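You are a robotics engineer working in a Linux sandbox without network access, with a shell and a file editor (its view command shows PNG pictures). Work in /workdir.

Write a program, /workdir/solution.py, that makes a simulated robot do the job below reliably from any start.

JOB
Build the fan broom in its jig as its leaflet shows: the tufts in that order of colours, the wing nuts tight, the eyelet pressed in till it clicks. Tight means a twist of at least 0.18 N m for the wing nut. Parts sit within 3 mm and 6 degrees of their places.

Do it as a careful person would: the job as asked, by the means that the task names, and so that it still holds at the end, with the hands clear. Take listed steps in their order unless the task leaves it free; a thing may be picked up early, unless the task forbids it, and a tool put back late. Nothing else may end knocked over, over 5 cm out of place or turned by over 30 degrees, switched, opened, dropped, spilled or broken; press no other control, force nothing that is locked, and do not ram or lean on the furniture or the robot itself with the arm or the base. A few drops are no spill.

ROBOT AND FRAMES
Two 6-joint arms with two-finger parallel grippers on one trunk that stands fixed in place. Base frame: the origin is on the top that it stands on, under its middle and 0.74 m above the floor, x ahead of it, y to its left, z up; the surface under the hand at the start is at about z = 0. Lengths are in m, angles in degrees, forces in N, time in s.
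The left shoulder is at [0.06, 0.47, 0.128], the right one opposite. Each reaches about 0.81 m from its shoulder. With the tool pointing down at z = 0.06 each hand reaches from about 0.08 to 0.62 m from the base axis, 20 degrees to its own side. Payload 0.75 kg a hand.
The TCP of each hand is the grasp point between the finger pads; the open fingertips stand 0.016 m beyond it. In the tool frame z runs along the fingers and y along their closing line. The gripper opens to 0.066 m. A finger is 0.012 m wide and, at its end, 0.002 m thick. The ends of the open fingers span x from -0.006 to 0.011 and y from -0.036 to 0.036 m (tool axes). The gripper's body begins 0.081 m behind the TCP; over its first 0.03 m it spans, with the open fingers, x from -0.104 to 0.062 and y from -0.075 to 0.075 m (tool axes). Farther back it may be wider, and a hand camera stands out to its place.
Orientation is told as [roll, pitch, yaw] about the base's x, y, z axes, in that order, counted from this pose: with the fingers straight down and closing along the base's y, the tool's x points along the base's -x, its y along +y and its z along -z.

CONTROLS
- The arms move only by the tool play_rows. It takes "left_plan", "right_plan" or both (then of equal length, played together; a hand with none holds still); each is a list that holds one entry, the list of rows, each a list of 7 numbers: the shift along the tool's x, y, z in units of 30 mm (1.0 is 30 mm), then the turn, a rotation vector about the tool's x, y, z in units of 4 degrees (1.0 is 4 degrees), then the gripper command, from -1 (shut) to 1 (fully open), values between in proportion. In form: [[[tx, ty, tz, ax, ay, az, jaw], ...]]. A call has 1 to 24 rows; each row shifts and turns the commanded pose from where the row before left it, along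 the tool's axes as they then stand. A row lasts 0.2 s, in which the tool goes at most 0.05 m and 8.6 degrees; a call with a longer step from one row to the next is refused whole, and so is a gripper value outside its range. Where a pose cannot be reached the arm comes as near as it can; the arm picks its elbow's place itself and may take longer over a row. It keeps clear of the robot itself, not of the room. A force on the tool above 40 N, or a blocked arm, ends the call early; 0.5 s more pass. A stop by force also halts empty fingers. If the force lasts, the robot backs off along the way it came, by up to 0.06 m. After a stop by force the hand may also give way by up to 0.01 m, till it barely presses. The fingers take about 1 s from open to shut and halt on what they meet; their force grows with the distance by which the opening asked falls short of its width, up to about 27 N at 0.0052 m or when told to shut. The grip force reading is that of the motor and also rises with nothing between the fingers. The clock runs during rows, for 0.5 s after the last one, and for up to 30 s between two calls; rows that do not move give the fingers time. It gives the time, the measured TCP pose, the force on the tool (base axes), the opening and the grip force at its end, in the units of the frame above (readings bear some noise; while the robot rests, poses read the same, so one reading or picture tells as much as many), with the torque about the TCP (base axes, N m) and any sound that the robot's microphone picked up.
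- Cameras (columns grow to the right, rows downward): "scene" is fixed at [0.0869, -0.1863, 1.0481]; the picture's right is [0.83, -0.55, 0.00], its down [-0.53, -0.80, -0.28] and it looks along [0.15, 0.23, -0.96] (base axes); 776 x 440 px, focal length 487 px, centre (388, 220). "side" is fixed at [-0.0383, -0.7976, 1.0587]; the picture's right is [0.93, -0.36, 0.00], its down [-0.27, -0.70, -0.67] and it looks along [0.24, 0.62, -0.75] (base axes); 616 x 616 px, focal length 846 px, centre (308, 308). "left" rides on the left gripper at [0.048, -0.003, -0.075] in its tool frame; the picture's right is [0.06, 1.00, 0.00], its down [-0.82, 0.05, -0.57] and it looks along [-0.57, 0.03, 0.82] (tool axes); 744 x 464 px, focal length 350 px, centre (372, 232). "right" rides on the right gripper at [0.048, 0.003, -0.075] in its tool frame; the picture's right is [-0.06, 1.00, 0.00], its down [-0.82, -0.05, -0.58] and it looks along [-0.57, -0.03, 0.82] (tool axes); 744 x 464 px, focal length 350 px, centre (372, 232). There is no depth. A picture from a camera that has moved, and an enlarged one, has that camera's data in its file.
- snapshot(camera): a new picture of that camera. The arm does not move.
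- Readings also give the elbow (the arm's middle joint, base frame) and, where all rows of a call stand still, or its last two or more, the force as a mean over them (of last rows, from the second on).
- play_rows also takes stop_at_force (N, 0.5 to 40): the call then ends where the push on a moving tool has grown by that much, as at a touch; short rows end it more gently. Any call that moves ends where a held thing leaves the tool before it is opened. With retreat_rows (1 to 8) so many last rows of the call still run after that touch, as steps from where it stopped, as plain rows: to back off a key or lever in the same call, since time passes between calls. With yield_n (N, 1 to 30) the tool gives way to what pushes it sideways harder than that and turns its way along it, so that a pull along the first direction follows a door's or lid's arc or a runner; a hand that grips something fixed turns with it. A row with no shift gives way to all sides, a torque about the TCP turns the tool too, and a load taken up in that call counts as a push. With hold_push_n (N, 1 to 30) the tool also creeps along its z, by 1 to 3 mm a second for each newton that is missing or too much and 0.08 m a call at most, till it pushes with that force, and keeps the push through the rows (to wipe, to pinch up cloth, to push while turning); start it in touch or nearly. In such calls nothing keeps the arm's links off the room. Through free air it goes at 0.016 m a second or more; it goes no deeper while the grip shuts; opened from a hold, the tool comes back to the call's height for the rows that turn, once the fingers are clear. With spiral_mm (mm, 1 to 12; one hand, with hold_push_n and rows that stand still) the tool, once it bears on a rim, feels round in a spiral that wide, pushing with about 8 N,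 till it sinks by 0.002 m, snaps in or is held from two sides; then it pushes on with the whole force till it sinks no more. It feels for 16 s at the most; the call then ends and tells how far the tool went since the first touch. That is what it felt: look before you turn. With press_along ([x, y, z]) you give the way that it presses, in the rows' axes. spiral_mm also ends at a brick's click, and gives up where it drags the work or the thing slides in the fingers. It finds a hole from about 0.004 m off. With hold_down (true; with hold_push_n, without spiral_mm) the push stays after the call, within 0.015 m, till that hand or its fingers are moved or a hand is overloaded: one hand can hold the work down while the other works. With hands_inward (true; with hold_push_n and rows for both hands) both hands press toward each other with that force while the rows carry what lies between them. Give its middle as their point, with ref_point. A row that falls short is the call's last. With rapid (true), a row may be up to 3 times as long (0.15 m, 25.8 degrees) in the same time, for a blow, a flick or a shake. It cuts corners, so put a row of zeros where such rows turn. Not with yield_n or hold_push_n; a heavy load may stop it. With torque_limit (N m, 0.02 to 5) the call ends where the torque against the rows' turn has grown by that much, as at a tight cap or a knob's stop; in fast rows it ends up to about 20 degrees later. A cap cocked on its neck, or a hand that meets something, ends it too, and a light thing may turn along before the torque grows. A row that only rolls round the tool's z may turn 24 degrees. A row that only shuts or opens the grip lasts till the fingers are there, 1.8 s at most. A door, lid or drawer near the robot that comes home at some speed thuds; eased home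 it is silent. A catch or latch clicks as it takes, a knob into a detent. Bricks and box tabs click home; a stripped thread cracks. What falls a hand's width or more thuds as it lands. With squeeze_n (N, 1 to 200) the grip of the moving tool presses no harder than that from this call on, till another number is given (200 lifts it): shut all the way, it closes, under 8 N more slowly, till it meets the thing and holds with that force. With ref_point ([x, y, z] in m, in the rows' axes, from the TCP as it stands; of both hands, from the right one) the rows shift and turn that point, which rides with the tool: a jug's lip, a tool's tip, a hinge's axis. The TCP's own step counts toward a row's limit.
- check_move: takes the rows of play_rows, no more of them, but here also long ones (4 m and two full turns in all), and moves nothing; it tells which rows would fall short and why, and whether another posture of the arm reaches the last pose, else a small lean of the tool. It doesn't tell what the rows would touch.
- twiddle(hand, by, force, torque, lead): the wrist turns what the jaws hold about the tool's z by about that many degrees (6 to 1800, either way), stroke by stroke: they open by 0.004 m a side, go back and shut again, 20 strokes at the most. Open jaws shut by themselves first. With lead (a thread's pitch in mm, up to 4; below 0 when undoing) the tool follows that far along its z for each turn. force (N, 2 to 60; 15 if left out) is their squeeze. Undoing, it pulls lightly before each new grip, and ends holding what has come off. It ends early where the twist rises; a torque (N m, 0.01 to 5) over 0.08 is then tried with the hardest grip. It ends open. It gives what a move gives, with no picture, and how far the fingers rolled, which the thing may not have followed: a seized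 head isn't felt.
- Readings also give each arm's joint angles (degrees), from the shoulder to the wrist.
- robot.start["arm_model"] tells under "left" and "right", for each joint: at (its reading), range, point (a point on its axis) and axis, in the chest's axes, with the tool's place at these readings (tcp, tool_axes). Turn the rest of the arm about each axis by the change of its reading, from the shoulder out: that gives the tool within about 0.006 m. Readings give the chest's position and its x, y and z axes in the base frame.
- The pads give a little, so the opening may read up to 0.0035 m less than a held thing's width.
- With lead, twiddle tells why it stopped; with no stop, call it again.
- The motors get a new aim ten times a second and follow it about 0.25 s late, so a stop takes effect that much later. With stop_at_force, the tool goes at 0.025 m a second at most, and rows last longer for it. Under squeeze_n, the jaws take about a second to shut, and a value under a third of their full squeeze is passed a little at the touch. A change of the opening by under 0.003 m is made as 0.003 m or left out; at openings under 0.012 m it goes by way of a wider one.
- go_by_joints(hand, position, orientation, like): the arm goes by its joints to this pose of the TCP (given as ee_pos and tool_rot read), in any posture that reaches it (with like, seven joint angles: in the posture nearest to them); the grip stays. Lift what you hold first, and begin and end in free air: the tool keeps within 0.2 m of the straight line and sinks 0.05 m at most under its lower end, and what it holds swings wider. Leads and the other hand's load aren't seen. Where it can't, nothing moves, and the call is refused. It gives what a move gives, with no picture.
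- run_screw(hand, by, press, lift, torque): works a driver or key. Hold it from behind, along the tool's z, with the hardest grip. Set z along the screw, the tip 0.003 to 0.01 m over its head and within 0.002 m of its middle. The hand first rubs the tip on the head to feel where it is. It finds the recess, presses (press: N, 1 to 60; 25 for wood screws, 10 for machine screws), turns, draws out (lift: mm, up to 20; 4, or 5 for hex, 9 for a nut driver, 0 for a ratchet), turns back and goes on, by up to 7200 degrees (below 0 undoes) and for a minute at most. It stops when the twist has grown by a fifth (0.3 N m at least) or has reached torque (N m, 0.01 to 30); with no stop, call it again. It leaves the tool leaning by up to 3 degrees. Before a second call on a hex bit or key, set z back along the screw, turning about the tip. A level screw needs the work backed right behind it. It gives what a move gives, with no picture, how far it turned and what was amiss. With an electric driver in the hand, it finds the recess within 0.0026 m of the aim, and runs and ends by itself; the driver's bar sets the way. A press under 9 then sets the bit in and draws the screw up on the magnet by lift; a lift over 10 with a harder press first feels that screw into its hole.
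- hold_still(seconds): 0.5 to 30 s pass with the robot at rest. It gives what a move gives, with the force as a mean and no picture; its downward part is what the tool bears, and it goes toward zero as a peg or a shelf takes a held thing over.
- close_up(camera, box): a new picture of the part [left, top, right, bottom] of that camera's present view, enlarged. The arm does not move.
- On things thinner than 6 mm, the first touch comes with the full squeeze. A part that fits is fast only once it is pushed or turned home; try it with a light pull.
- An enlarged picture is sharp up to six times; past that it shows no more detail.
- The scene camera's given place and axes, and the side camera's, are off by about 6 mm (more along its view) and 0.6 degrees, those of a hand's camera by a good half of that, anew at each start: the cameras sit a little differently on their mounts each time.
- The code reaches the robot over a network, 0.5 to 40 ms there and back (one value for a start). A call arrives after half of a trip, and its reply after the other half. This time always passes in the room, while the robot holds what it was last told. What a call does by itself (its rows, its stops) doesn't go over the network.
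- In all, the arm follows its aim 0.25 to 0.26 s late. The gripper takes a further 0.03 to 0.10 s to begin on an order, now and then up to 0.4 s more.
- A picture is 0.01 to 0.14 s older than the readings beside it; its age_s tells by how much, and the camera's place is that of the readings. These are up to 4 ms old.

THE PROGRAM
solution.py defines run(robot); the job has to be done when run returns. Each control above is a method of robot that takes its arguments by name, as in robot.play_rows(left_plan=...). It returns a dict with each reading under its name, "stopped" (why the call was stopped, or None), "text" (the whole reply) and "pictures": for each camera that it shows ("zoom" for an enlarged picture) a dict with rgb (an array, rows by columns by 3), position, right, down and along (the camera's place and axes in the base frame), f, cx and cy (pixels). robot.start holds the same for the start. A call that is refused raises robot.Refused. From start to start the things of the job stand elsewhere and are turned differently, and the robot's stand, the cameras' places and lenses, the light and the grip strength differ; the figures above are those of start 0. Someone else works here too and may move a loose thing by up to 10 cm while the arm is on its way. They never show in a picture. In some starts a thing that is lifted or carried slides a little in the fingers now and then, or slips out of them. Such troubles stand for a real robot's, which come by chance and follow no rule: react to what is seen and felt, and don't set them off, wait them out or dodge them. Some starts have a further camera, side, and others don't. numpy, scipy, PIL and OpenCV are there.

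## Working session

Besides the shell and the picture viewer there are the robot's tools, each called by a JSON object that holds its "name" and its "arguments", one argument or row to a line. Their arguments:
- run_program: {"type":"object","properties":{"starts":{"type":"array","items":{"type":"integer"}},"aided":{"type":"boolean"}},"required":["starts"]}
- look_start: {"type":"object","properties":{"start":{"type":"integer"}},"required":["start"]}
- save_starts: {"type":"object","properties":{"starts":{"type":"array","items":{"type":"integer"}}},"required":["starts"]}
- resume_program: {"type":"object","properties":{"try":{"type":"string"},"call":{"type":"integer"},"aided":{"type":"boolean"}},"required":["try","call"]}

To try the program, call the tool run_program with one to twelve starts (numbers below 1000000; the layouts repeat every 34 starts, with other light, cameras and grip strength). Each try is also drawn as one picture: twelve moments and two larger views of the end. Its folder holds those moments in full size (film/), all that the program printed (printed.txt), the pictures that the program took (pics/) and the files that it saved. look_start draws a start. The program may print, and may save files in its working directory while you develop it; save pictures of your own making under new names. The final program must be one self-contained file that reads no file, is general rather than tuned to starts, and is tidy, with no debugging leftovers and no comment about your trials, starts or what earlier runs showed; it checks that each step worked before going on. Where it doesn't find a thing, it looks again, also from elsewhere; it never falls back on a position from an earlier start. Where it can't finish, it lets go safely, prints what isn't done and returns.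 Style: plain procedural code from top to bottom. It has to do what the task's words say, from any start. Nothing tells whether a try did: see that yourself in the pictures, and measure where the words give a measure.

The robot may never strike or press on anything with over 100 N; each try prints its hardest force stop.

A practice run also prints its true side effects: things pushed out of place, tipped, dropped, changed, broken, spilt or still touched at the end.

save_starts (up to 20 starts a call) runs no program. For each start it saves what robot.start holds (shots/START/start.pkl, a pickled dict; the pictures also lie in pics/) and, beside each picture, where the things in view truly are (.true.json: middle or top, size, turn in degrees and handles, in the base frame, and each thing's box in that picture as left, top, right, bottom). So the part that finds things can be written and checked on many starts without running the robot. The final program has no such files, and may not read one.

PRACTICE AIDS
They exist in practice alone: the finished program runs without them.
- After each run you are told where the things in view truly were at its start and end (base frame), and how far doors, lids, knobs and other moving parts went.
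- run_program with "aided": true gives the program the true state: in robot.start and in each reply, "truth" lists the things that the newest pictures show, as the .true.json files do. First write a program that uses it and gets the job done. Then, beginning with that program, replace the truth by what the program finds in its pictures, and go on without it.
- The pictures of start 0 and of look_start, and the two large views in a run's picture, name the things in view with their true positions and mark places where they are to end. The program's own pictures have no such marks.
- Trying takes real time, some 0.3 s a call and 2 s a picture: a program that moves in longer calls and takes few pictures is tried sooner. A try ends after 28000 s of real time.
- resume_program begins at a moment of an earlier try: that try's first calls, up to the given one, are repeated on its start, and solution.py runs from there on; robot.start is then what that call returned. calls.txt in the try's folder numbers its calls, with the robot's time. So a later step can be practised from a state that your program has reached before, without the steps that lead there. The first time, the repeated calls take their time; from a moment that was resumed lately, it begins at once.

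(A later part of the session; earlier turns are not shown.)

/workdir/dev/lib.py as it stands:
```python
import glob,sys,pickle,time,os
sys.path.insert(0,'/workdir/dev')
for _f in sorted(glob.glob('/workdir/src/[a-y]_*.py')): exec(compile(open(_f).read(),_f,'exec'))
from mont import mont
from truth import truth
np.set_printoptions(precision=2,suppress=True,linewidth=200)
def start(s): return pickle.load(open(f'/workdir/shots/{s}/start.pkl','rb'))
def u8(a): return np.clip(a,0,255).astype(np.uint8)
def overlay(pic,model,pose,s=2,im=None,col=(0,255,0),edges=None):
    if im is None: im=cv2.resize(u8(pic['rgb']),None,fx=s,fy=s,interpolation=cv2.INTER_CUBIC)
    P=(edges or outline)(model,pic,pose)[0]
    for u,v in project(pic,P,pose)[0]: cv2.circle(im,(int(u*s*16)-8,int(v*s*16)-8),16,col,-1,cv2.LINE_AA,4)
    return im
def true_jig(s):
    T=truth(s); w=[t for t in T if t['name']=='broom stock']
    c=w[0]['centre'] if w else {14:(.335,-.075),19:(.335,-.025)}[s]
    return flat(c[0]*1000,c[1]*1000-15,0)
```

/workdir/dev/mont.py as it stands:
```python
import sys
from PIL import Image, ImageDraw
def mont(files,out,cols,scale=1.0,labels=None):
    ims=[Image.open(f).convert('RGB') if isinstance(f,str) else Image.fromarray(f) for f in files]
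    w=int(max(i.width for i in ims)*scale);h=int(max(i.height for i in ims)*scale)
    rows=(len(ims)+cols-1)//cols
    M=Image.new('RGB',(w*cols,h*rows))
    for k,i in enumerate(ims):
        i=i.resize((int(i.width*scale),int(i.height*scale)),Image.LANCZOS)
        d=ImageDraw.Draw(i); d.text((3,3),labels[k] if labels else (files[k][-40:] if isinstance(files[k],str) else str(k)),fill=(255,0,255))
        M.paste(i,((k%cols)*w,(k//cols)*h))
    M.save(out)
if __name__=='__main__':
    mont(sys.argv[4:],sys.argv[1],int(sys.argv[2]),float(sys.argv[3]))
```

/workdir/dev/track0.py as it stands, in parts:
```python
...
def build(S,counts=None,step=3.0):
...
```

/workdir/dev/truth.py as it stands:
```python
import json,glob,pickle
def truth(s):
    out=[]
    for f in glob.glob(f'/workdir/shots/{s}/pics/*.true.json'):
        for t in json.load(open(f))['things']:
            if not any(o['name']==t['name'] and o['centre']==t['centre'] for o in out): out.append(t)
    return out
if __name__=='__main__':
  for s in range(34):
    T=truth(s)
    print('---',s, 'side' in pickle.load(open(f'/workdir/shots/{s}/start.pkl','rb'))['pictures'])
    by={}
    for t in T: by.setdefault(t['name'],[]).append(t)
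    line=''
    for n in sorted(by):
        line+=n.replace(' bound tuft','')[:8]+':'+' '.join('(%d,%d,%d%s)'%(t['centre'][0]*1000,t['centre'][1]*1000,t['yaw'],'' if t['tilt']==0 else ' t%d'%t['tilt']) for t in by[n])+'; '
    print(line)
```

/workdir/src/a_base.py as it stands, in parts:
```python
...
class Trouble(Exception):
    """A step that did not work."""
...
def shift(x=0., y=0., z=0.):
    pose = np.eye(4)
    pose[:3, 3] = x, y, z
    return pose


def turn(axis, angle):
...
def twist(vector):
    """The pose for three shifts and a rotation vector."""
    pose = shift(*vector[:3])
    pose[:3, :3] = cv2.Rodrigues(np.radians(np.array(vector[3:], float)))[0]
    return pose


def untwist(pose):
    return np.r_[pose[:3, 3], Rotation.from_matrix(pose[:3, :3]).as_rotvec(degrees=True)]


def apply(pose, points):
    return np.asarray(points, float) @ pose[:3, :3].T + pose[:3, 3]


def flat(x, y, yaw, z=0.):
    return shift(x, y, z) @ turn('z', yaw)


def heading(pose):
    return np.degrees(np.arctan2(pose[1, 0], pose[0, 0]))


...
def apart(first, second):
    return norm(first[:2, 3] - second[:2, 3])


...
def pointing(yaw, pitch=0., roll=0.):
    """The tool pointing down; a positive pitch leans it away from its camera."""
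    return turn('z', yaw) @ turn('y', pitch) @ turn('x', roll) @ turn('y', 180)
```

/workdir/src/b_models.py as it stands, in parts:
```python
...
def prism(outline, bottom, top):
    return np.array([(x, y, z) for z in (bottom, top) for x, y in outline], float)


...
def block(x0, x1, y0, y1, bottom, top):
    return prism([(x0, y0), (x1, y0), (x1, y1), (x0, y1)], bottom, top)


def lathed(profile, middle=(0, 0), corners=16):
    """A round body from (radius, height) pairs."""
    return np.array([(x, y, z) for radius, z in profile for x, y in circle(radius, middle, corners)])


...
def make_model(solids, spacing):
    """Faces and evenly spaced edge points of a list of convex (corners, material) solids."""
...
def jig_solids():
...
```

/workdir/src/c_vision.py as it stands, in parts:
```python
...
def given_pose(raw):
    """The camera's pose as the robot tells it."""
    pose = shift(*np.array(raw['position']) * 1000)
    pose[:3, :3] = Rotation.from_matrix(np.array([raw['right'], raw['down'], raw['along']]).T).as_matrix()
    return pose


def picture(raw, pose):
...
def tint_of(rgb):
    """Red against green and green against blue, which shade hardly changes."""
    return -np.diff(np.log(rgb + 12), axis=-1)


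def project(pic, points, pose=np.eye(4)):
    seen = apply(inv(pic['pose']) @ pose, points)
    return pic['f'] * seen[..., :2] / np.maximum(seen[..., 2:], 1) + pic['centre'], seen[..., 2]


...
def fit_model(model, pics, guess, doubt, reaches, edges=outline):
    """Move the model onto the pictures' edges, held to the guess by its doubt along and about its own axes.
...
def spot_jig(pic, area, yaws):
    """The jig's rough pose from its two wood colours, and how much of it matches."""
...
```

View /workdir/viz/a.png

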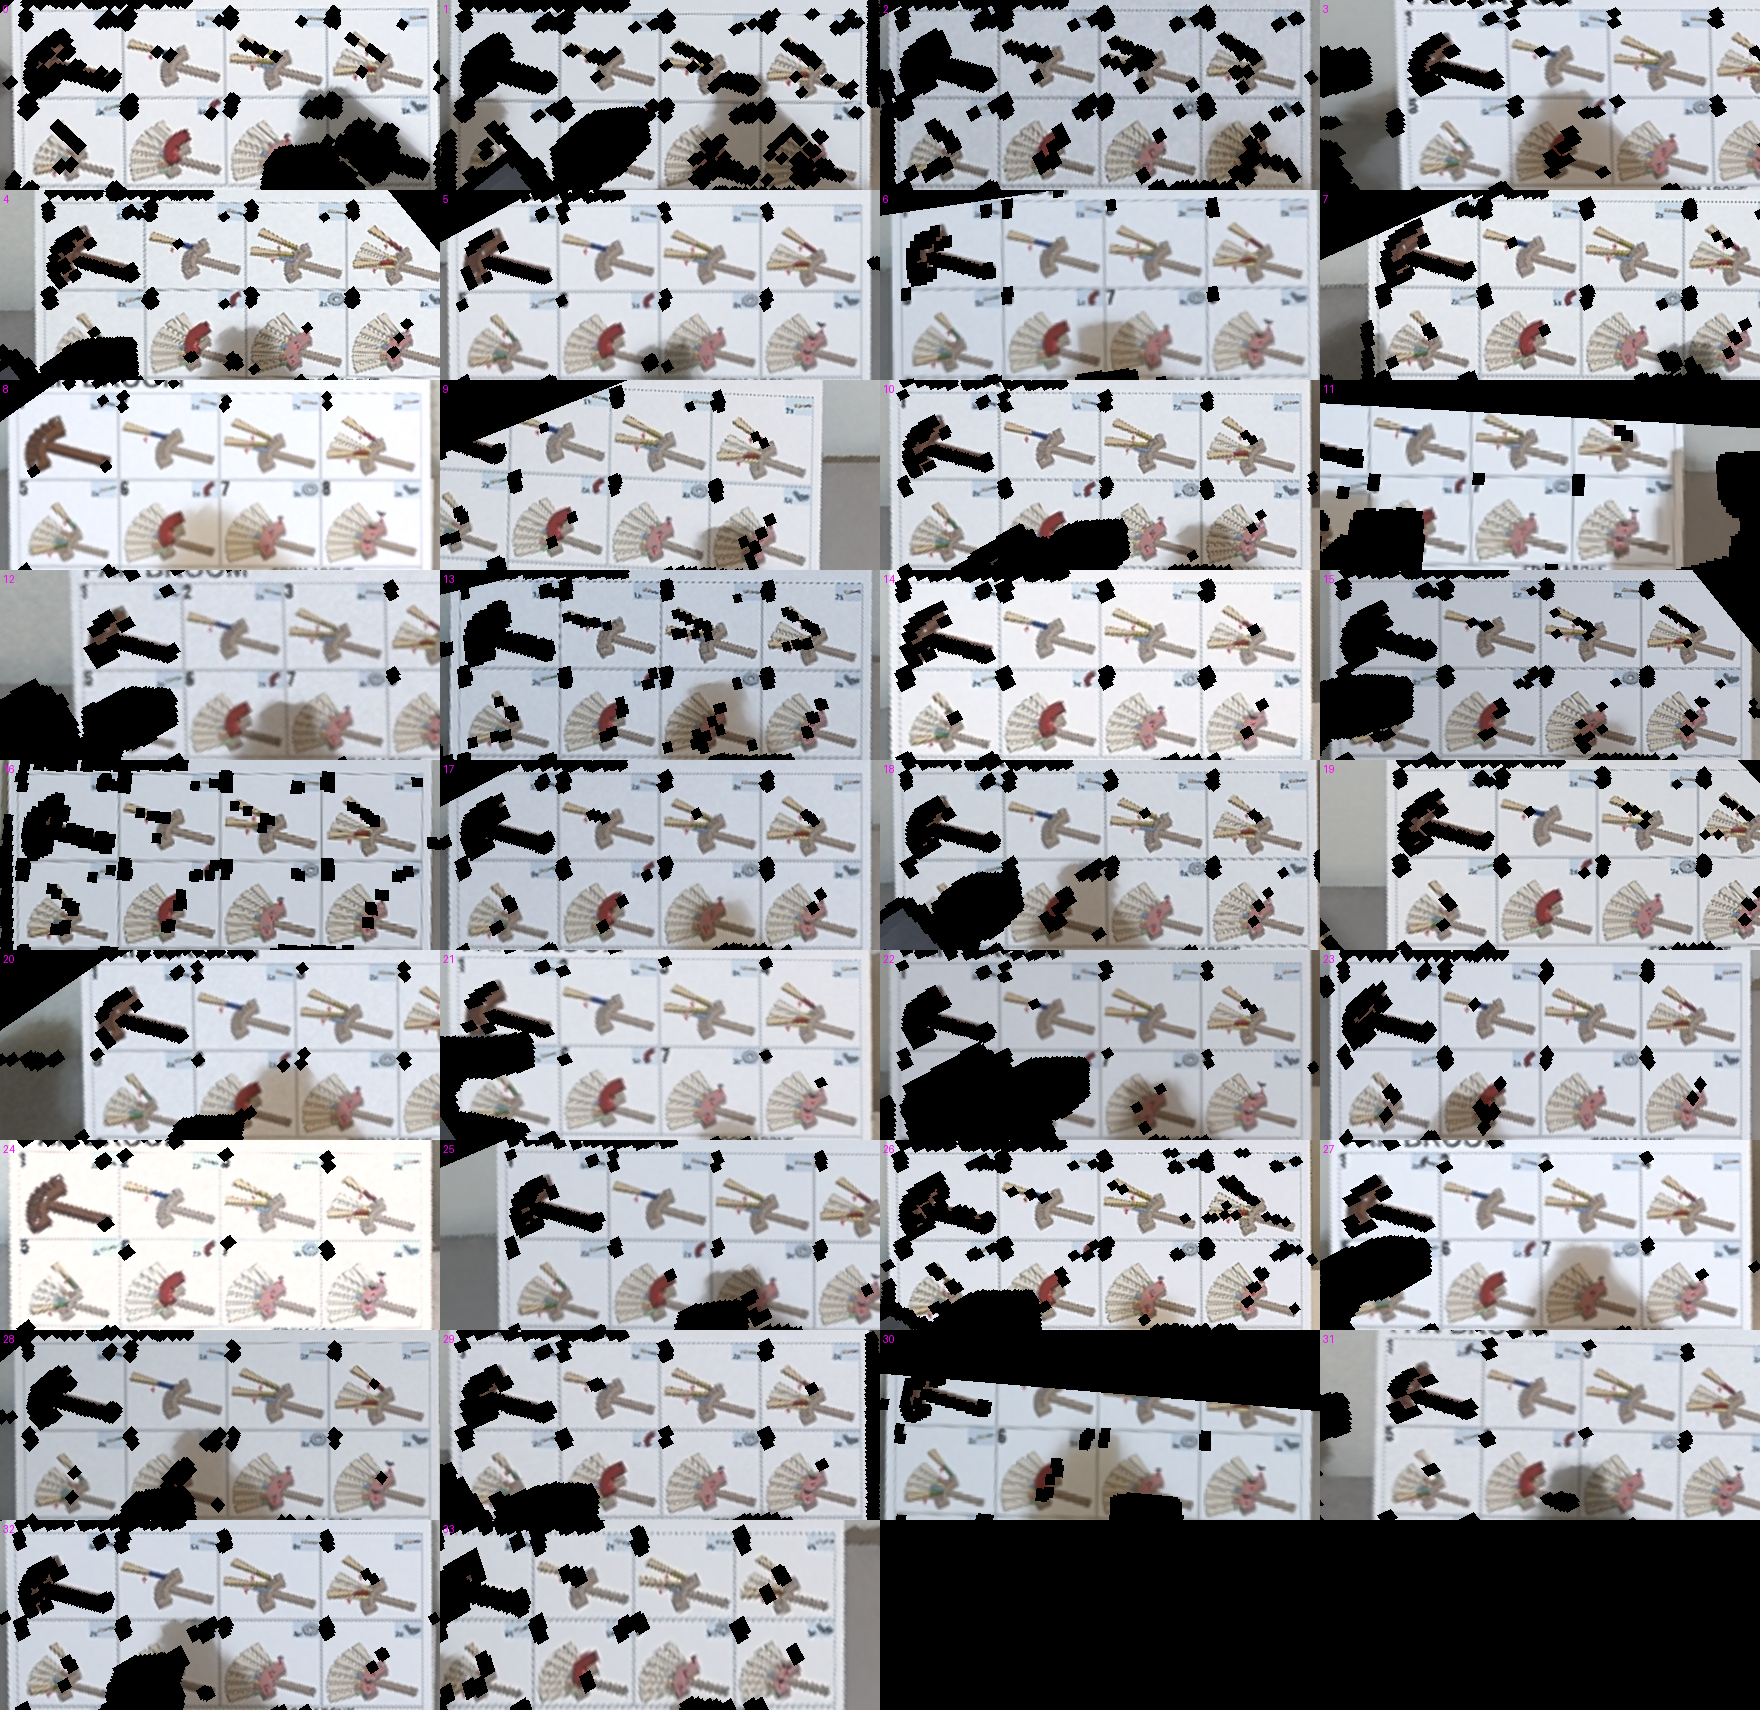

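```bash
cd /workdir
cat > src/d_arm.py <<'E'
# ---------------------------------------------------------------- the arms

SIGN = {'left': -1, 'right': 1}
JOINT_LOW = np.array([-170, -95, 17, -150, 12, -172])
JOINT_HIGH = np.array([170, 66, 160, 150, 121, 172])
SAG = np.array([0, -1., -.55, 0, 0, 0])
FRICTION = np.array([.12, .7, .35, .15, .2, .25])
FINE = np.array([.025, .03, .08, .1, .1, .3])
FULL_OPEN, TIP = 66., 16.
BODY = np.array([(0, y, -100, 22) for y in (-55, -28, 0, 28, 55)] + [(0, 0, z, 35) for z in (-130, -165, -200)]
                + [(50, 0, -78, 14), (30, 0, -88, 12), (-80, 0, -108, 27), (-50, 0, -120, 18)])
FINGER = np.array([(x * width, y, z, 1) for width, thick, z in ((5, 1, 15), (8, 8, 0), (13, 16, -20), (18, 24, -50))
                   for x in (-1, 1) for y in (1, thick)])


def shoulder(hand):
    return np.array([60., -470. * SIGN[hand], 128.])


def links(hand, q):
    """Poses of the elbow, the wrist and the tool at these joint angles."""
    s = SIGN[hand]
    elbow = shift(*shoulder(hand)) @ turn('z', s * q[0]) @ turn('y', q[1]) @ shift(60, 0, 300)
    wrist = elbow @ turn('y', q[2]) @ shift(z=300)
    return elbow, wrist, wrist @ turn('z', s * q[3]) @ turn('y', q[4]) @ turn('z', s * q[5]) @ shift(z=199.7)


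def forward(hand, q):
    return links(hand, q)[2]


def inverse(hand, pose):
    s, wrist = SIGN[hand], apply(pose, [0, 0, -199.7]) - shoulder(hand)
    reach, upper = norm(wrist), np.hypot(60, 300)
    bearing, drop = np.degrees([np.arctan2(wrist[1], wrist[0]), np.arccos(wrist[2] / reach)])
    at_shoulder, at_wrist = (np.degrees(np.arccos(np.clip((a * a + reach * reach - b * b) / (2 * a * reach), -1, 1)))
                             for a, b in ((upper, 300), (300, upper)))
    q1 = drop - at_shoulder - np.degrees(np.arctan2(60, 300))
    rest = (turn('z', bearing) @ turn('y', drop + at_wrist)).T @ pose
    return np.array([s * bearing, q1, drop + at_wrist - q1, s * np.degrees(np.arctan2(rest[1, 2], rest[0, 2])),
                     np.degrees(np.arccos(np.clip(rest[2, 2], -1, 1))), s * np.degrees(np.arctan2(rest[2, 1], -rest[2, 0]))])


def tool(hand):
    """Where the tool truly is."""
    return forward(hand, ARM[hand]['q'] + ARM[hand]['offsets'])


def joints_for(hand, pose):
    """The joint readings at which the tool truly has this pose, or None if it is out of reach."""
    true = inverse(hand, pose)
    q = true - ARM[hand]['offsets']
    return q if min(true[2], q[2]) > JOINT_LOW[2] and (q > JOINT_LOW).all() and (q < JOINT_HIGH).all() else None


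def read_pose(reply, hand):
    pose = shift(*np.array(reply[hand + '_ee_pos']) * 1000)
    pose[:3, :3] = Rotation.from_euler('xyz', reply[hand + '_tool_rot'], degrees=True).as_matrix()
    return pose @ turn('y', 180)


def call(control, **arguments):
    """One call of the robot; its readings are noted."""
    robot = ROOM['robot']
    try:
        reply = getattr(robot, control)(**arguments)
    except robot.Refused as refusal:
        raise Trouble(f'{control} was refused: {refusal}')
    for hand in HANDS:
        if hand + '_ee_pos' in reply:
            ARM[hand].update(q=inverse(hand, read_pose(reply, hand)), width=reply[hand + '_gripper_width'] * 1000)
    return reply


def play(hand, poses, pace=45., **options):
    """Send the arm through these commanded poses; gives the last reply."""
    arm, rows = ARM[hand], []
    for pose in poses:
        step = untwist(inv(arm['sent']) @ pose)
        count = int(max(1, np.ceil(norm(step[:3]) / pace), np.ceil(norm(step[3:]) / 8.4)))
        for k in range(count):
            along = apply(twist([0, 0, 0, *(-step[3:] * k / count)]), step[:3])
            rows.append([*map(float, along / count / 30), *map(float, step[3:] / count / 4), arm['jaw'] / 33 - 1])
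        arm['sent'] = pose
    for first in range(0, len(rows), 24):
        reply = call('play_rows', **{hand + '_plan': [rows[first:first + 24]]}, **options)
        if reply['stopped']:
            arm['sent'] = forward(hand, arm['q'])
            break
    return reply


def glide(hand, path, pace=45., urge=1., **options):
    """Run through joint angles, leading each joint by its sag and its friction."""
    poses, last = [], ARM[hand]['q']
    for q in path:
        poses.append(forward(hand, q + SAG + urge * FRICTION * np.clip((q - last) / FINE, -1, 1)))
        last = q
    return play(hand, poses, pace, **options)


def between(hand, start, end, pace=45.):
    """Joint angles from start to end, about a row apart."""
    poses = [forward(hand, start + (end - start) * share) for share in np.linspace(0, 1, 7)]
    steps = np.array([untwist(inv(a) @ b) for a, b in zip(poses, poses[1:])])
    count = int(6 * max(norm(steps[:, :3], axis=1).max() / pace, norm(steps[:, 3:], axis=1).max() / 8.4) * 1.1) + 1
    return [start + (end - start) * (k + 1) / count for k in range(count)]


def straight(hand, start, goal, pace):
    """Joint angles along the straight way between two true poses, or None if some are out of reach."""
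    step = untwist(inv(start) @ goal)
    count = int(max(norm(step[:3]) / pace, norm(step[3:]) / 7)) + 1
    path = [joints_for(hand, start @ twist(step * (k + 1) / count)) for k in range(count)]
    return None if any(q is None for q in path) else path


def slide(hand, goal, pace=20., **options):
    path = straight(hand, tool(hand), goal, pace)
    if path is None:
        raise Trouble('a pose is out of reach')
    return glide(hand, path, **options)


def settle(hand, goal, tolerance, tries=8):
    """Nudge the joints till the fingertips are at the goal."""
    aim, urge = joints_for(hand, goal), np.ones(6)
    for _ in range(tries if aim is not None else 0):
        miss = apply(tool(hand), [0, 0, TIP]) - apply(goal, [0, 0, TIP])
        if norm(miss[:2]) < tolerance and abs(miss[2]) < tolerance + .3:
            return True
        before = ARM[hand]['q']
        glide(hand, [aim], urge=urge)
        stuck = np.abs(ARM[hand]['q'] - before) < .3 * np.abs(aim - before) - FINE / 2
        urge = np.where(stuck, np.minimum(urge + .3, 2.2), 1)
    return False


def jaws(hand, width, **options):
    ARM[hand]['jaw'] = float(width)
    return play(hand, [ARM[hand]['sent']], **options)


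def faces(corners):
    return np.unique(ConvexHull(corners).equations.round(4), axis=0)


def distance(solids, points):
    """About how far each point is from the nearest of some convex solids, given by their faces."""
    return np.min([(points @ planes[:, :3].T + planes[:, 3]).max(1) for planes in solids], 0)


def finger_points(width):
    side = FINGER + (0, width / 2, 0, 0)
    return np.vstack([side, side * (1, -1, 1, 1)])


def clearance(hand, q, solids, points):
    """The least room between the solids and the arm with these (x, y, z, radius) points on its tool."""
    elbow, wrist, pose = links(hand, q + ARM[hand]['offsets'])
    forearm = np.linspace(elbow[:3, 3], wrist[:3, 3], 6)
    return (distance(solids, np.vstack([apply(pose, points[:, :3]), forearm])) - np.r_[points[:, 3], [30] * 6]).min()


def bulk(hand):
    """The gripper and what it holds, as points on the tool."""
    return np.vstack([BODY, finger_points(max(ARM[hand]['jaw'], ARM[hand]['width'])), ARM[hand]['load']])


def raised(hand, pose):
    """Joint angles straight up from the pose, and inward where the reach ends, till all is above the work."""
    points, path = bulk(hand), []
    inward = np.r_[shoulder(hand)[:2] - pose[:2, 3], 0] / norm(shoulder(hand)[:2] - pose[:2, 3])
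    while (distance(ROOM['low'], apply(pose, points[:, :3])) - points[:, 3]).min() < 22 and len(path) < 12:
        for way in (0, 6, 12, 20):
            higher = shift(*(inward * way + (0, 0, 15))) @ pose
            if joints_for(hand, higher) is not None:
                path.append(joints_for(hand, higher))
                break
        else:
            break
        pose = higher
    return path


def tucked(hand, q):
    """The arm drawn in at the same bearing and wrist roll."""
    return np.array([q[0], -18., 104., 0., 94., q[5]])


def travel(hand, goal, pace=45.):
    """Go up, over and down to a true pose, by the first route that keeps clear of the room."""
    start, end = ARM[hand]['q'], joints_for(hand, goal)
    if end is None:
        raise Trouble('a pose is out of reach')
    up, down = [start] + raised(hand, tool(hand)), raised(hand, goal)[::-1] + [end]
    other = HANDS[hand == 'left']
    solids = ROOM['tall'] + ROOM['low'] + [faces(arm_hull(other))]
    routes = []
    for via in ([], [tucked(hand, up[-1])], [tucked(hand, down[0])], [tucked(hand, up[-1]), tucked(hand, down[0])]):
        stops = [up[-1]] + via + [down[0]]
        route = [q for a, b in zip(stops, stops[1:]) for q in between(hand, a, b, pace)]
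        room = [clearance(hand, q, solids, bulk(hand)) for q in [up[-1]] + route]
        routes.append((min(room) - min(room[0], room[-1], 18), route))
        if routes[-1][0] > -3:
            break
    reply = glide(hand, up[1:] + max(routes, key=lambda r: r[0])[1] + down[1:])
    if reply['stopped']:
        raise Trouble(f'the {hand} arm was stopped: {reply["stopped"]}')


def arm_hull(hand):
    elbow, wrist, pose = links(hand, ARM[hand]['q'])
    spine = np.vstack([shoulder(hand), elbow[:3, 3], wrist[:3, 3], apply(pose, bulk(hand)[:, :3])])
    return (spine[:, None] + 30 * np.vstack([np.eye(3), -np.eye(3)])).reshape(-1, 3)


def park(hand):
    """Draw the arm in at its own side of the table."""
    rest = tucked(hand, np.array([0., 0, 0, 0, 0, 0]))
    if np.abs(ARM[hand]['q'] - rest).max() > 8:
        travel(hand, forward(hand, rest + ARM[hand]['offsets']))


def lay_out_room():
    """The fixed things as convex solids: the tall ones, and what lies low on the table."""
    jig, leaflet = ROOM['jig'], ROOM['leaflet']
    mast = [lathed([(50, 0), (50, 45)]), lathed([(34, 0), (34, 95)]),
            np.vstack([lathed([(20, 90)]), lathed([(30, 700)], (-100, 0))])]
    bases = [lathed([(r, 0), (r, z)], shoulder(hand)[:2], 8) for hand in HANDS for r, z in ((108, 15), (70, 150))]
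    stand = [(x, y, z) for y in (-212, 212) for x, z in ((-2, 0), (-2, 8), (150, 270), (195, 0))]
    walls = [block(-500, 1500, 635, 900, -10, 900), apply(leaflet, block(200, 400, -1000, 1000, -10, 900))]
    ROOM['tall'] = [faces(solid) for solid in mast + bases + walls + [apply(leaflet, stand)]]
    ROOM['low'] = [faces(block(-900, 1500, -1500, 1500, -100, 25)), faces(apply(jig, prism(PLATE, 0, 42))),
                   faces(apply(jig, block(-108, 108, 45, 130, 0, 66)))]


E
cat > src/e_calib.py <<'E'
# ---------------------------------------------------------------- cameras and calibration

JIG_MIDDLE = shift(0, 83, 33)


def hide(pic, pose, corners):
    """Leave out the part of the picture that this convex body covers."""
    pixels, depth = project(pic, corners, pose)
    if depth.min() > 5:
        cv2.fillConvexPoly(pic['free'], cv2.convexHull(np.clip(pixels, -3e4, 3e4).astype(np.int32)), 0)


def prepare(camera, raw):
    """A picture with the best known pose of its camera."""
    if camera not in HANDS:
        return picture(raw, ROOM.get(camera, given_pose(raw)))
    arm = ARM[camera]
    q = inverse(camera, given_pose(raw) @ inv(arm['given mount']))
    pic = picture(raw, forward(camera, q + arm['offsets']) @ arm['mount'])
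    pic.update(hand=camera, q=q, tool=forward(camera, q + arm['offsets']))
    dark = (cv2.blur(pic['rgb'], (5, 5)).max(2) < 85) & (np.abs(tint_of(cv2.blur(pic['rgb'], (5, 5)))).max(2) < .15)
    dark = cv2.morphologyEx(dark.astype(np.uint8), cv2.MORPH_OPEN, np.ones((7, 7)))
    pic['free'] = 1 - cv2.dilate(dark, np.ones((11, 11)))
    return pic


def take(camera, box=None):
    reply = call('snapshot', camera=camera) if box is None else call('close_up', camera=camera, box=box)
    return prepare(camera, next(iter(reply['pictures'].values())))


def calibrate():
    """Fit joint offsets, camera mounts and the jig's place to all views of the jig."""
    def unpack(x):
        for hand, values in zip(HANDS, x[3:].reshape(2, 12)):
            ARM[hand].update(offsets=values[:6], mount=ARM[hand]['given mount'] @ twist(values[6:]))
        ROOM['jig'] = flat(*x[:3])

    def misfit(x):
        unpack(x)
        rows = [(x - ROOM['first fit']) / np.r_[15, 15, 3, np.tile([2.] * 6 + [3.] * 3 + [.4] * 3, 2)]]
        for hand, q, seen, spread in ROOM['views']:
            camera = forward(hand, q + ARM[hand]['offsets']) @ ARM[hand]['mount']
            rows.append(untwist(inv(ROOM['jig'] @ JIG_MIDDLE) @ camera @ seen @ JIG_MIDDLE) / spread)
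        return np.concatenate(rows)

    ROOM['fit'] = least_squares(misfit, ROOM['fit'], loss='soft_l1', f_scale=2., max_nfev=12).x
    unpack(ROOM['fit'])


def view_pose(hand, point, range_, yaws, pitches, pixel=(372, 150)):
    """The first free pose of the tool from which its camera has the point at that pixel and range."""
    ray = np.array([(pixel[0] - 372) / 350, (pixel[1] - 232) / 350, 1])
    ahead = apply(ARM[hand]['mount'], ray / norm(ray) * range_)
    for pitch, yaw in itertools.product(pitches, yaws):
        pose = shift(*point) @ pointing(yaw, pitch) @ shift(*-ahead)
        q = joints_for(hand, pose)
        if q is not None and clearance(hand, q, ROOM['tall'] + ROOM['low'], bulk(hand)) > 15:
            return pose
    return None


def bearing(hand, point):
    return np.degrees(np.arctan2(point[1] - shoulder(hand)[1], point[0] - shoulder(hand)[0]))


def wake(robot):
    ROOM.update(robot=robot, views=[])
    for hand in HANDS:
        pose = read_pose(robot.start, hand)
        mount = inv(pose) @ given_pose(robot.start['pictures'][hand])
        ARM[hand].update({'q': inverse(hand, pose), 'sent': pose, 'offsets': np.zeros(6), 'mount': mount,
                          'given mount': mount, 'jaw': FULL_OPEN, 'width': FULL_OPEN, 'load': np.zeros((0, 4))})


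E
cat > dev/hook.py <<'E'

# ================= DEV HOOKS =================
import pickle as _pk, time as _time
LOG=[]; CALLS=[]; _T0=_time.time()
np.set_printoptions(precision=2,suppress=True,linewidth=200)
_call=call
def call(control,**a):
    t=_time.time(); reply=_call(control,**a)
    ROOM['t']=reply.get('t',ROOM.get('t',0)); ROOM['reply']=reply
    if 'truth' in reply: ROOM['truth']=reply['truth']
    CALLS.append((control,_time.time()-t,{h:(ARM[h]['q'].copy(),inverse(h,ARM[h]['sent'])) for h in HANDS},[k[:-5] for k in a if k.endswith('_plan')],reply.get('stopped')))
    if reply.get('stopped'): say('STOP',reply['stopped'])
    return reply
def say(*a): print('[%d t%.0f p%d]'%(len(CALLS),ROOM.get('t',0),len(LOG)),*a,flush=True)
_prepare=prepare
def prepare(camera,raw):
    pic=_prepare(camera,raw); r=dict(raw); r['rgb']=cv2.imencode('.png',np.asarray(raw['rgb']))[1]
    import sys; f=sys._getframe(1); tag=[]
    while f and len(tag)<5: tag.append(f.f_code.co_name); f=f.f_back
    LOG.append(dict(camera=camera,raw=r,pose=pic['pose'],tag=ROOM.get('tag'),stack=tag,call=len(CALLS),truth=ROOM.get('truth'),
        arm={k:v for k,v in ARM[camera].items()} if camera in HANDS else None,jig=ROOM.get('jig'),note={}))
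    pic['note']=LOG[-1]['note']
    return pic
def dump():
    _pk.dump(LOG,open('log.pkl','wb')); _pk.dump(CALLS,open('calls.pkl','wb'))
    _pk.dump((ARM,{k:v for k,v in ROOM.items() if k not in('robot','reply')}),open('state.pkl','wb'))
    say('real %.0f s, in calls %.0f s'%(_time.time()-_T0,sum(c[1] for c in CALLS)))
E
cat > dev/build.py <<'E'
import sys,glob
# usage: build.py final | build.py dev | build.py EXPFILE
src=''.join(open(f).read() for f in sorted(glob.glob('/workdir/src/[a-z]_*.py')))
a=sys.argv[1]
if a!='final':
    src+=open('/workdir/dev/hook.py').read()
    if a!='dev': src+=open(a).read()
    src+='''
_run=run
def run(robot):
    try: _run(robot)
    finally: dump()
'''
open('/workdir/solution.py','w').write(src.rstrip('\n')+'\n')
compile(src,'solution.py','exec'); print('built',src.count('\n'),'lines')
E
cat >> dev/lib.py <<'E'
def rundir(n): return glob.glob(f'/workdir/runs/{n:03d}_*')[0]
def loadlog(n):
    L=pickle.load(open(rundir(n)+'/log.pkl','rb'))
    for l in L: l['raw']['rgb']=cv2.imdecode(l['raw']['rgb'],1)
    return L
def loadstate(n):
    a,r=pickle.load(open(rundir(n)+'/state.pkl','rb')); ARM.update(a); ROOM.update(r)
def repic(l):
    if l['arm']: ARM[l['camera']].update(l['arm'])
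    pic=prepare(l['camera'],l['raw'])
    if not l['arm']: pic['pose']=l['pose']
    return pic
E
mkdir -p exp; cat > exp/cal.py <<'E'
def run(robot):
    wake(robot)
    M=make_model(jig_solids(),3)
    pic=prepare('scene',robot.start['pictures']['scene'])
    g,sc=spot_jig(pic,(0,760,-460,460),range(-180,180,6))
    p=fit_model(M,[pic],g,(15,15,10,1,1,5),(8,5,3,2))[0]
    ROOM['jig']=flat(*p[:2,3],heading(p)); ROOM['leaflet']=ROOM['jig']@shift(160,95); lay_out_room()
    ROOM['fit']=ROOM['first fit']=np.r_[p[:2,3],heading(p),np.zeros(24)]
    for h in HANDS: park(h)
    take('scene')
    for h in HANDS:
        mid=apply(ROOM['jig'],[0,70,30]); b=bearing(h,mid)
        for k,(rng,dy,pit,off) in enumerate([(260,0,(10,0,-10),(0,0)),(200,90,(0,10),(0,0)),(200,-90,(0,10),(0,0)),(200,165,(35,),(0,0)),(200,-165,(35,),(0,0)),(330,0,(-15,-5),(0,0)),(190,0,(-10,),(0,0)),(170,45,(20,10),(-40,0)),(170,-45,(20,10),(-40,0)),(180,130,(20,30),(-40,0)),(180,-130,(20,30),(-40,0)),(170,0,(30,20,10,0),(-80,-60*SIGN[h]))]):
            pose=view_pose(h,mid+(*off,0),rng,[b+dy,b+dy+15,b+dy-15],pit)
            if pose is None: say(h,k,'no pose'); continue
            travel(h,pose); e=untwist(inv(pose)@tool(h)); ROOM['tag']='jig'
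            pic=take(h); guess=ROOM['jig']
            if k==0:
                guess,sc=spot_jig(pic,(mid[0]-280,mid[0]+280,mid[1]-280,mid[1]+280),heading(guess)+np.arange(-9,10,3)); say('spot',untwist(inv(ROOM['jig'])@guess),sc)
            p,share,n,sp=fit_model(M,[pic],guess,(15,15,15,5,5,5),(25,18,12,7,4,3) if k<3 else (12,7,4,3))
            say(h,k,'move err',e,'jig',untwist(inv(ROOM['jig']@JIG_MIDDLE)@p@JIG_MIDDLE),'%.2f'%share,n,sp)
            if share>.6:
                ROOM['views'].append((h,pic['q'],inv(pic['pose'])@p,np.hypot(sp*3,[.3,.3,.3,.08,.08,.08]))); calibrate(); pic['note']['jig']=p
        say(h,ROOM['fit'])
        pose=view_pose(h,apply(ROOM['jig'],[-190,-20,0]),150,[b],(20,10,0))
        if pose is not None: travel(h,pose)
        ROOM['tag']='finger'
        for w in (66,44,22,10):
            jaws(h,w); take(h); say(w,ARM[h]['width'])
        jaws(h,66); park(h)
E
python3 dev/build.py exp/cal.py
```

```text
built 709 lines
```

{"name": "run_program", "arguments": {
  "starts": [3,29,7]
}}

```text
start 3: the program ran to its end; ended at 137 s after 70 calls; force stops 0; side effects: none; picture: runs/011_start3/film.png
truly, at the start (base frame, m): green bound tuft middle [0.281, 0.274, 0.007], turned -90.0 degrees; red bound tuft middle [0.399, 0.271, 0.007], turned -97.0 degrees; yellow bound tuft middle [0.093, -0.085, 0.007], turned 86.0 degrees; blue bound tuft middle [0.325, 0.134, 0.007], turned 12.0 degrees; yellow bound tuft middle [0.576, 0.371, 0.007], turned -90.0 degrees; red bound tuft middle [0.107, 0.233, 0.007], turned -78.0 degrees; green bound tuft middle [0.207, 0.293, 0.007], turned -97.0 degrees; clamp bar middle [0.341, -0.495, 0.005], turned 106.0 degrees; washer middle [0.46, -0.205, 0.013], turned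 -90.0 degrees; washer middle [0.462, -0.264, 0.013], turned -94.0 degrees; washer middle [0.46, -0.315, 0.013], turned -90.0 degrees; wing nut middle [0.419, -0.38, 0.007], turned -62.0 degrees; wing nut middle [0.165, -0.124, 0.007], turned -119.0 degrees; wing nut middle [0.014, -0.256, 0.007], turned 100.0 degrees; hanging eyelet middle [0.24, -0.314, 0.011], turned -49.0 degrees; broom stock middle [0.335, -0.125, 0.033], turned -90.0 degrees
truly, at the end (base frame, m): green bound tuft middle [0.281, 0.274, 0.007], turned -90.0 degrees; red bound tuft middle [0.399, 0.271, 0.007], turned -97.0 degrees; yellow bound tuft middle [0.093, -0.085, 0.007], turned 86.0 degrees; blue bound tuft middle [0.325, 0.134, 0.007], turned 12.0 degrees; yellow bound tuft middle [0.576, 0.371, 0.007], turned -90.0 degrees; red bound tuft middle [0.107, 0.233, 0.007], turned -78.0 degrees; green bound tuft middle [0.207, 0.293, 0.007], turned -97.0 degrees; clamp bar middle [0.341, -0.495, 0.005], turned 106.0 degrees; washer middle [0.46, -0.205, 0.013], turned -90.0 degrees; washer middle [0.462, -0.264, 0.013], turned -94.0 degrees; washer middle [0.46, -0.315, 0.013], turned -90.0 degrees; wing nut middle [0.419, -0.38, 0.007], turned -62.0 degrees; wing nut middle [0.165, -0.124, 0.007], turned -119.0 degrees; wing nut middle [0.014, -0.256, 0.007], turned 100.0 degrees; hanging eyelet middle [0.24, -0.314, 0.011], turned -49.0 degrees; top flange middle [0.325, -0.74, 0.009], turned -90.0 degrees
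  3.72   -2.43   -0.24    0.18    0.14    0.      0.      0.      0.      0.      0.      0.      0.      0.
    0.      0.      0.  ]
[23 t52 p11] 66 66.10000000000001
[25 t53 p12] 44 44.0
[27 t54 p13] 22 22.1
[29 t55 p14] 10 10.1
[33 t64 p15] spot [15.81  6.18  0.    0.    0.    0.  ] 0.47523892
[33 t64 p15] right 0 move err [ 1.55  1.76 -7.9   0.02 -1.2  -0.13] jig [14.17  7.5  -6.43 -0.91 -1.18  0.95] 0.92 538 [0.08 0.06 0.2  0.07 0.07 0.04]
[35 t67 p16] right 1 move err [ 0.74 -2.42 -8.74  1.14  0.13 -0.02] jig [-4.98 -1.09  3.02 -1.22  0.11 -0.11] 0.82 403 [0.08 0.08 0.13 0.05 0.04 0.04]
[37 t73 p17] right 2 move err [-1.03  2.21 -8.77 -1.13 -0.15  0.19] jig [ 2.01 -5.77  0.64  0.19  0.01 -0.65] 0.91 395 [0.06 0.05 0.11 0.05 0.08 0.05]
[40 t82 p18] right 3 move err [ 8.45 -0.67 -7.53  0.31  1.6   0.49] jig [ 1.47  0.4  -2.91  1.12  0.75  0.68] 0.86 407 [0.06 0.06 0.13 0.06 0.07 0.04]
[43 t92 p19] right 4 move err [ 6.93  1.17 -5.2  -0.31  1.19 -0.49] jig [-2.21  0.28 -1.56  0.03  0.62 -0.27] 0.90 459 [0.04 0.05 0.09 0.05 0.06 0.03]
[45 t98 p20] right 5 move err [-0.54  0.72 -9.32  0.13 -1.56  0.1 ] jig [ 1.47 -1.45  0.74 -0.09  0.02  0.02] 0.91 617 [0.12 0.14 0.21 0.07 0.07 0.05]
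[47 t100 p21] right 6 move err [-0.3   1.95 -7.99 -0.07 -1.41 -0.04] jig [ 1.44  1.79 -2.73 -0.03  0.14 -0.01] 0.91 479 [0.08 0.07 0.12 0.05 0.04 0.03]
[49 t103 p22] right 7 move err [ 0.64 -0.42 -7.58  0.79 -0.95  0.31] jig [-0.28 -0.62  0.64 -0.33 -0.04  0.32] 0.85 346 [0.07 0.05 0.13 0.05 0.05 0.04]
[51 t106 p23] right 8 move err [-0.5   1.92 -8.18 -0.67 -1.04 -0.23] jig [ 0.28 -1.27  0.38  0.02  0.07 -0.69] 0.86 461 [0.04 0.04 0.06 0.03 0.04 0.03]
[54 t113 p24] right 9 move err [ 3.8  -2.89 -9.42  1.19  0.72  0.65] jig [-0.36  0.94  0.89  0.04  0.09  0.52] 0.85 340 [0.05 0.06 0.09 0.04 0.1  0.03]
[57 t122 p25] right 10 move err [ 4.85  1.63 -8.02 -1.2   0.86 -0.62] jig [ 0.32 -0.17 -0.03  0.07  0.22 -0.37] 0.89 427 [0.04 0.05 0.08 0.05 0.07 0.03]
[59 t127 p26] right 11 move err [ 1.53  0.53 -9.23 -0.14 -1.62  0.03] jig [-0.38 -0.71 -1.15 -0.1   0.04 -0.03] 0.91 391 [0.05 0.05 0.08 0.06 0.09 0.03]
[59 t127 p26] right [ 333.77 -138.42    0.21    0.38    0.53   -0.33   -1.86    0.62   -1.38    3.74    3.85   -2.76   -0.23    0.14    0.11   -0.28   -0.14    0.19    1.47    0.13   -0.37    0.69   -4.     -7.82
   -0.41   -0.02   -0.04]
[62 t129 p27] 66 66.10000000000001
[64 t130 p28] 44 44.0
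[66 t131 p29] 22 22.1
[68 t133 p30] 10 10.1
[70 t137 p30] real 113 s, in calls 103 s

start 29: the program ran to its end; ended at 145 s after 71 calls; force stops 0; side effects: none; picture: runs/011_start29/film.png
truly, at the start (base frame, m): green bound tuft middle [0.331, 0.424, 0.007], turned -90.0 degrees; red bound tuft middle [0.511, 0.531, 0.007], turned -76.0 degrees; yellow bound tuft middle [0.045, 0.22, 0.007], turned 113.0 degrees; blue bound tuft middle [0.502, 0.34, 0.007], turned -80.0 degrees; yellow bound tuft middle [0.614, 0.435, 0.007], turned -80.0 degrees; red bound tuft middle [0.186, 0.356, 0.007], turned -97.0 degrees; green bound tuft middle [0.418, 0.392, 0.007], turned -97.0 degrees; clamp bar middle [0.439, -0.373, 0.005], turned 5.0 degrees; washer middle [0.51, -0.055, 0.013], turned -90.0 degrees; washer middle [0.508, -0.114, 0.013], turned -94.0 degrees; washer middle [0.51, -0.165, 0.013], turned -90.0 degrees; wing nut middle [0.211, 0.207, 0.007], turned -143.0 degrees; wing nut middle [0.285, -0.148, 0.007], turned -4.0 degrees; wing nut middle [0.076, -0.065, 0.007], turned -86.0 degrees; hanging eyelet middle [0.139, -0.052, 0.011], turned 153.0 degrees; broom stock middle [0.385, 0.025, 0.033], turned -90.0 degrees
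truly, at the end (base frame, m): green bound tuft middle [0.331, 0.424, 0.007], turned -90.0 degrees; red bound tuft middle [0.511, 0.531, 0.007], turned -76.0 degrees; yellow bound tuft middle [0.045, 0.22, 0.007], turned 113.0 degrees; blue bound tuft middle [0.502, 0.34, 0.007], turned -80.0 degrees; yellow bound tuft middle [0.614, 0.435, 0.007], turned -80.0 degrees; red bound tuft middle [0.186, 0.356, 0.007], turned -97.0 degrees; green bound tuft middle [0.418, 0.392, 0.007], turned -97.0 degrees; clamp bar middle [0.439, -0.373, 0.005], turned 5.0 degrees; washer middle [0.51, -0.055, 0.013], turned -90.0 degrees; washer middle [0.508, -0.114, 0.013], turned -94.0 degrees; washer middle [0.51, -0.165, 0.013], turned -90.0 degrees; wing nut middle [0.211, 0.207, 0.007], turned -143.0 degrees; wing nut middle [0.285, -0.148, 0.007], turned -4.0 degrees; wing nut middle [0.076, -0.065, 0.007], turned -86.0 degrees; hanging eyelet middle [0.139, -0.052, 0.011], turned 153.0 degrees; top flange middle [0.375, -0.59, 0.009], turned -90.0 degrees
ove err [ 3.72 -1.54 -6.07  0.77  0.35  0.61] jig [-0.56  0.04  0.05  0.07  0.04  0.03] 0.88 304 [0.08 0.05 0.17 0.06 0.07 0.05]
[29 t66 p13] left 10 move err [ 2.57  1.45 -3.93 -0.32  0.54 -0.18] jig [ 0.17  0.01  0.08  0.06  0.06 -0.1 ] 0.90 320 [0.05 0.06 0.08 0.04 0.1  0.03]
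[31 t71 p14] left 11 move err [ 0.93  1.76 -6.06 -0.37 -0.96 -0.06] jig [-0.28  0.09  0.19 -0.    0.09 -0.01] 0.88 306 [0.06 0.05 0.18 0.05 0.09 0.04]
[31 t71 p14] left [395.43  11.63   0.25   0.46   0.34  -0.53  -1.78  -1.76  -2.38   2.01   0.66   3.68   0.1   -0.07   0.02   0.     0.     0.     0.     0.     0.     0.     0.     0.     0.     0.     0.  ]
[34 t76 p15] 66 66.10000000000001
[36 t78 p16] 44 44.1
[38 t79 p17] 22 22.0
[40 t80 p18] 10 9.9
[44 t90 p19] spot [ 4.31 18.11  0.    0.    0.    3.  ] 0.5197202
[44 t90 p19] right 0 move err [-1.12  5.   -7.77  0.05 -1.1  -0.27] jig [-5.8  13.29  4.73  0.56 -4.41  3.14] 0.91 518 [0.09 0.1  0.17 0.06 0.06 0.04]
[44 t90 p19] right 1 no pose
[44 t90 p19] right 2 no pose
[46 t96 p20] right 3 move err [ 6.29  0.55 -6.83  0.14  0.84  0.25] jig [-3.76  3.4   3.53 -0.36 -4.01  0.88] 0.84 314 [0.07 0.06 0.16 0.05 0.09 0.04]
[49 t106 p21] right 4 move err [ 7.22 -0.82 -8.58 -0.12  1.08 -0.29] jig [-0.02 -0.08 -0.25  0.09 -0.19  0.04] 0.84 421 [0.04 0.06 0.1  0.05 0.06 0.03]
[51 t112 p22] right 5 move err [ 0.19 -1.35 -9.55  0.   -0.95  0.06] jig [-0.14 -0.43 -0.32 -0.06 -0.1  -0.03] 0.92 577 [0.11 0.14 0.25 0.07 0.07 0.05]
[53 t114 p23] right 6 move err [ -0.73   0.55 -11.53  -0.18  -1.13  -0.03] jig [ 0.47  0.56  0.42  0.04  0.02 -0.04] 0.91 397 [0.08 0.08 0.15 0.05 0.04 0.03]
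[53 t114 p23] right 7 no pose
[53 t114 p23] right 8 no pose
[55 t119 p24] right 9 move err [ 3.16  0.06 -6.47  0.43  0.36  0.14] jig [-0.27  0.64 -0.11  0.07  0.29  0.03] 0.86 257 [0.06 0.06 0.15 0.06 0.1  0.05]
[58 t128 p25] right 10 move err [  5.     0.56 -10.1   -0.68   0.74  -0.17] jig [-0.08  0.51  0.6   0.25  0.11  0.03] 0.89 406 [0.05 0.05 0.09 0.05 0.07 0.03]
[60 t133 p26] right 11 move err [-0.87  0.64 -7.35  0.17 -0.78 -0.16] jig [-0.51  1.01  0.    0.03  0.04  0.05] 0.89 454 [0.07 0.06 0.1  0.04 0.05 0.04]
[60 t133 p26] right [387.     6.    -0.94   1.46   0.27  -0.46  -1.78  -1.78  -2.55   1.99   0.58   3.83   0.1   -0.03   0.05  -2.4   -0.09   0.36   3.24   2.5    2.71   0.51  -0.09  -1.61  -0.1   -0.14   0.  ]
[63 t136 p27] 66 66.10000000000001
[65 t137 p28] 44 44.1
[67 t138 p29] 22 22.0
[69 t139 p30] 10 9.9
[71 t145 p30] real 115 s, in calls 105 s

start 7: the program ran to its end; ended at 140 s after 70 calls; force stops 0; side effects: none; picture: runs/011_start7/film.png
truly, at the start (base frame, m): green bound tuft middle [0.177, 0.045, 0.007], turned 48.0 degrees; red bound tuft middle [0.462, 0.324, 0.007], turned -96.0 degrees; yellow bound tuft middle [0.098, 0.296, 0.007], turned -40.0 degrees; blue bound tuft middle [0.331, 0.171, 0.007], turned -6.0 degrees; yellow bound tuft middle [0.645, 0.307, 0.007], turned -99.0 degrees; red bound tuft middle [0.308, 0.35, 0.007], turned -74.0 degrees; green bound tuft middle [0.39, 0.305, 0.007], turned -89.0 degrees; clamp bar middle [0.35, -0.363, 0.005], turned 5.0 degrees; washer middle [0.51, -0.155, 0.013], turned -90.0 degrees; washer middle [0.51, -0.21, 0.013], turned -90.0 degrees; washer middle [0.51, -0.265, 0.013], turned -90.0 degrees; wing nut middle [0.481, -0.367, 0.007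], turned -13.0 degrees; wing nut middle [0.247, -0.337, 0.007], turned -149.0 degrees; wing nut middle [0.217, -0.155, 0.007], turned -168.0 degrees; hanging eyelet middle [0.56, -0.291, 0.011], turned -120.0 degrees; broom stock middle [0.385, -0.075, 0.033], turned -90.0 degrees
truly, at the end (base frame, m): green bound tuft middle [0.177, 0.045, 0.007], turned 48.0 degrees; red bound tuft middle [0.462, 0.324, 0.007], turned -96.0 degrees; yellow bound tuft middle [0.098, 0.296, 0.007], turned -40.0 degrees; blue bound tuft middle [0.331, 0.171, 0.007], turned -6.0 degrees; yellow bound tuft middle [0.645, 0.307, 0.007], turned -99.0 degrees; red bound tuft middle [0.308, 0.35, 0.007], turned -74.0 degrees; green bound tuft middle [0.39, 0.305, 0.007], turned -89.0 degrees; clamp bar middle [0.35, -0.363, 0.005], turned 5.0 degrees; washer middle [0.51, -0.155, 0.013], turned -90.0 degrees; washer middle [0.51, -0.21, 0.013], turned -90.0 degrees; washer middle [0.51, -0.265, 0.013], turned -90.0 degrees; wing nut middle [0.481, -0.367, 0.007], turned -13.0 degrees; wing nut middle [0.247, -0.337, 0.007], turned -149.0 degrees; wing nut middle [0.217, -0.155, 0.007], turned -168.0 degrees; hanging eyelet middle [0.56, -0.291, 0.011], turned -120.0 degrees; top flange middle [0.375, -0.69, 0.009], turned -90.0 degrees
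4 -87.96   0.94  -1.01   0.1   -0.69   0.97   2.3    2.58   3.47  -0.97   3.53  -0.34  -0.04  -0.19   0.     0.     0.     0.     0.     0.     0.     0.     0.     0.     0.     0.  ]
[23 t53 p11] 66 66.0
[25 t54 p12] 44 43.9
[27 t55 p13] 22 22.1
[29 t56 p14] 10 9.9
[33 t65 p15] spot [-11.99   2.24   0.     0.     0.    -3.  ] 0.40332675
[33 t65 p15] right 0 move err [ 0.48  3.79 -7.12  0.1  -0.8  -0.26] jig [-7.83  3.25 -6.58  0.74  1.54 -2.21] 0.88 479 [0.08 0.08 0.2  0.07 0.08 0.04]
[35 t68 p16] right 1 move err [-0.69 -1.03 -9.52  0.98 -0.21 -0.2 ] jig [-2.6  -3.23  0.93  1.51 -0.52 -0.85] 0.83 352 [0.09 0.08 0.16 0.06 0.06 0.04]
[37 t74 p17] right 2 move err [-1.03  2.14 -8.99 -0.74 -0.16  0.21] jig [ 0.53 -1.2  -0.57  0.77  0.79  0.1 ] 0.88 329 [0.07 0.06 0.14 0.06 0.09 0.05]
[40 t83 p18] right 3 move err [ 7.29  1.06 -7.12  0.01  1.13  0.51] jig [ 5.95  3.85  1.27  0.02 -0.28 -0.38] 0.84 339 [0.06 0.06 0.15 0.05 0.1  0.04]
[43 t94 p19] right 4 move err [ 5.29 -0.23 -6.36 -0.21  0.89 -0.21] jig [-0.18  0.17  0.2   0.12 -0.12 -0.09] 0.86 411 [0.04 0.05 0.09 0.06 0.07 0.03]
[45 t99 p20] right 5 move err [-1.89 -0.47 -8.79  0.17 -1.47  0.3 ] jig [-0.15  0.11 -0.06 -0.08 -0.04 -0.02] 0.89 566 [0.13 0.14 0.24 0.07 0.09 0.05]
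[47 t101 p21] right 6 move err [-2.28 -1.35 -8.73 -0.24 -0.94 -0.13] jig [ 0.43  0.56 -0.25 -0.02 -0.08  0.01] 0.86 344 [0.08 0.08 0.15 0.05 0.06 0.04]
[49 t104 p22] right 7 move err [ 1.29 -0.67 -8.59  0.85 -0.61  0.43] jig [ 0.21  0.47 -0.07 -0.02 -0.    0.06] 0.83 324 [0.07 0.05 0.14 0.05 0.05 0.03]
[51 t108 p23] right 8 move err [-0.11  1.93 -6.04 -0.75 -0.81  0.22] jig [ 0.13  0.56 -0.24  0.08  0.08 -0.01] 0.80 333 [0.06 0.04 0.1  0.04 0.07 0.04]
[54 t116 p24] right 9 move err [ 4.4  -1.03 -7.77  0.69  0.43  0.53] jig [-0.29 -0.46 -0.12 -0.05  0.03 -0.03] 0.88 338 [0.05 0.06 0.11 0.04 0.1  0.04]
[57 t124 p25] right 10 move err [ 4.11  2.   -9.26 -0.94  0.81 -0.34] jig [-0.36  0.02  0.02  0.05 -0.01 -0.01] 0.88 421 [0.04 0.05 0.08 0.05 0.07 0.03]
[59 t129 p26] right 11 move err [ 0.32  0.65 -8.02 -0.1  -1.1   0.02] jig [-0.49 -0.25  0.01  0.04  0.07  0.01] 0.85 378 [0.05 0.05 0.1  0.05 0.1  0.03]
[59 t129 p26] right [383.98 -89.9    0.38  -0.67   0.05  -0.64   1.     2.3    2.39   3.47  -1.07   3.73  -0.34  -0.    -0.16   0.74   0.2   -0.17  -1.74   0.02  -1.23  -4.47   1.1   -7.42  -0.42   0.01   0.02]
[62 t132 p27] 66 66.0
[64 t133 p28] 44 43.9
[66 t134 p29] 22 22.1
[68 t135 p30] 10 9.9
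[70 t140 p30] real 112 s, in calls 102 s
```

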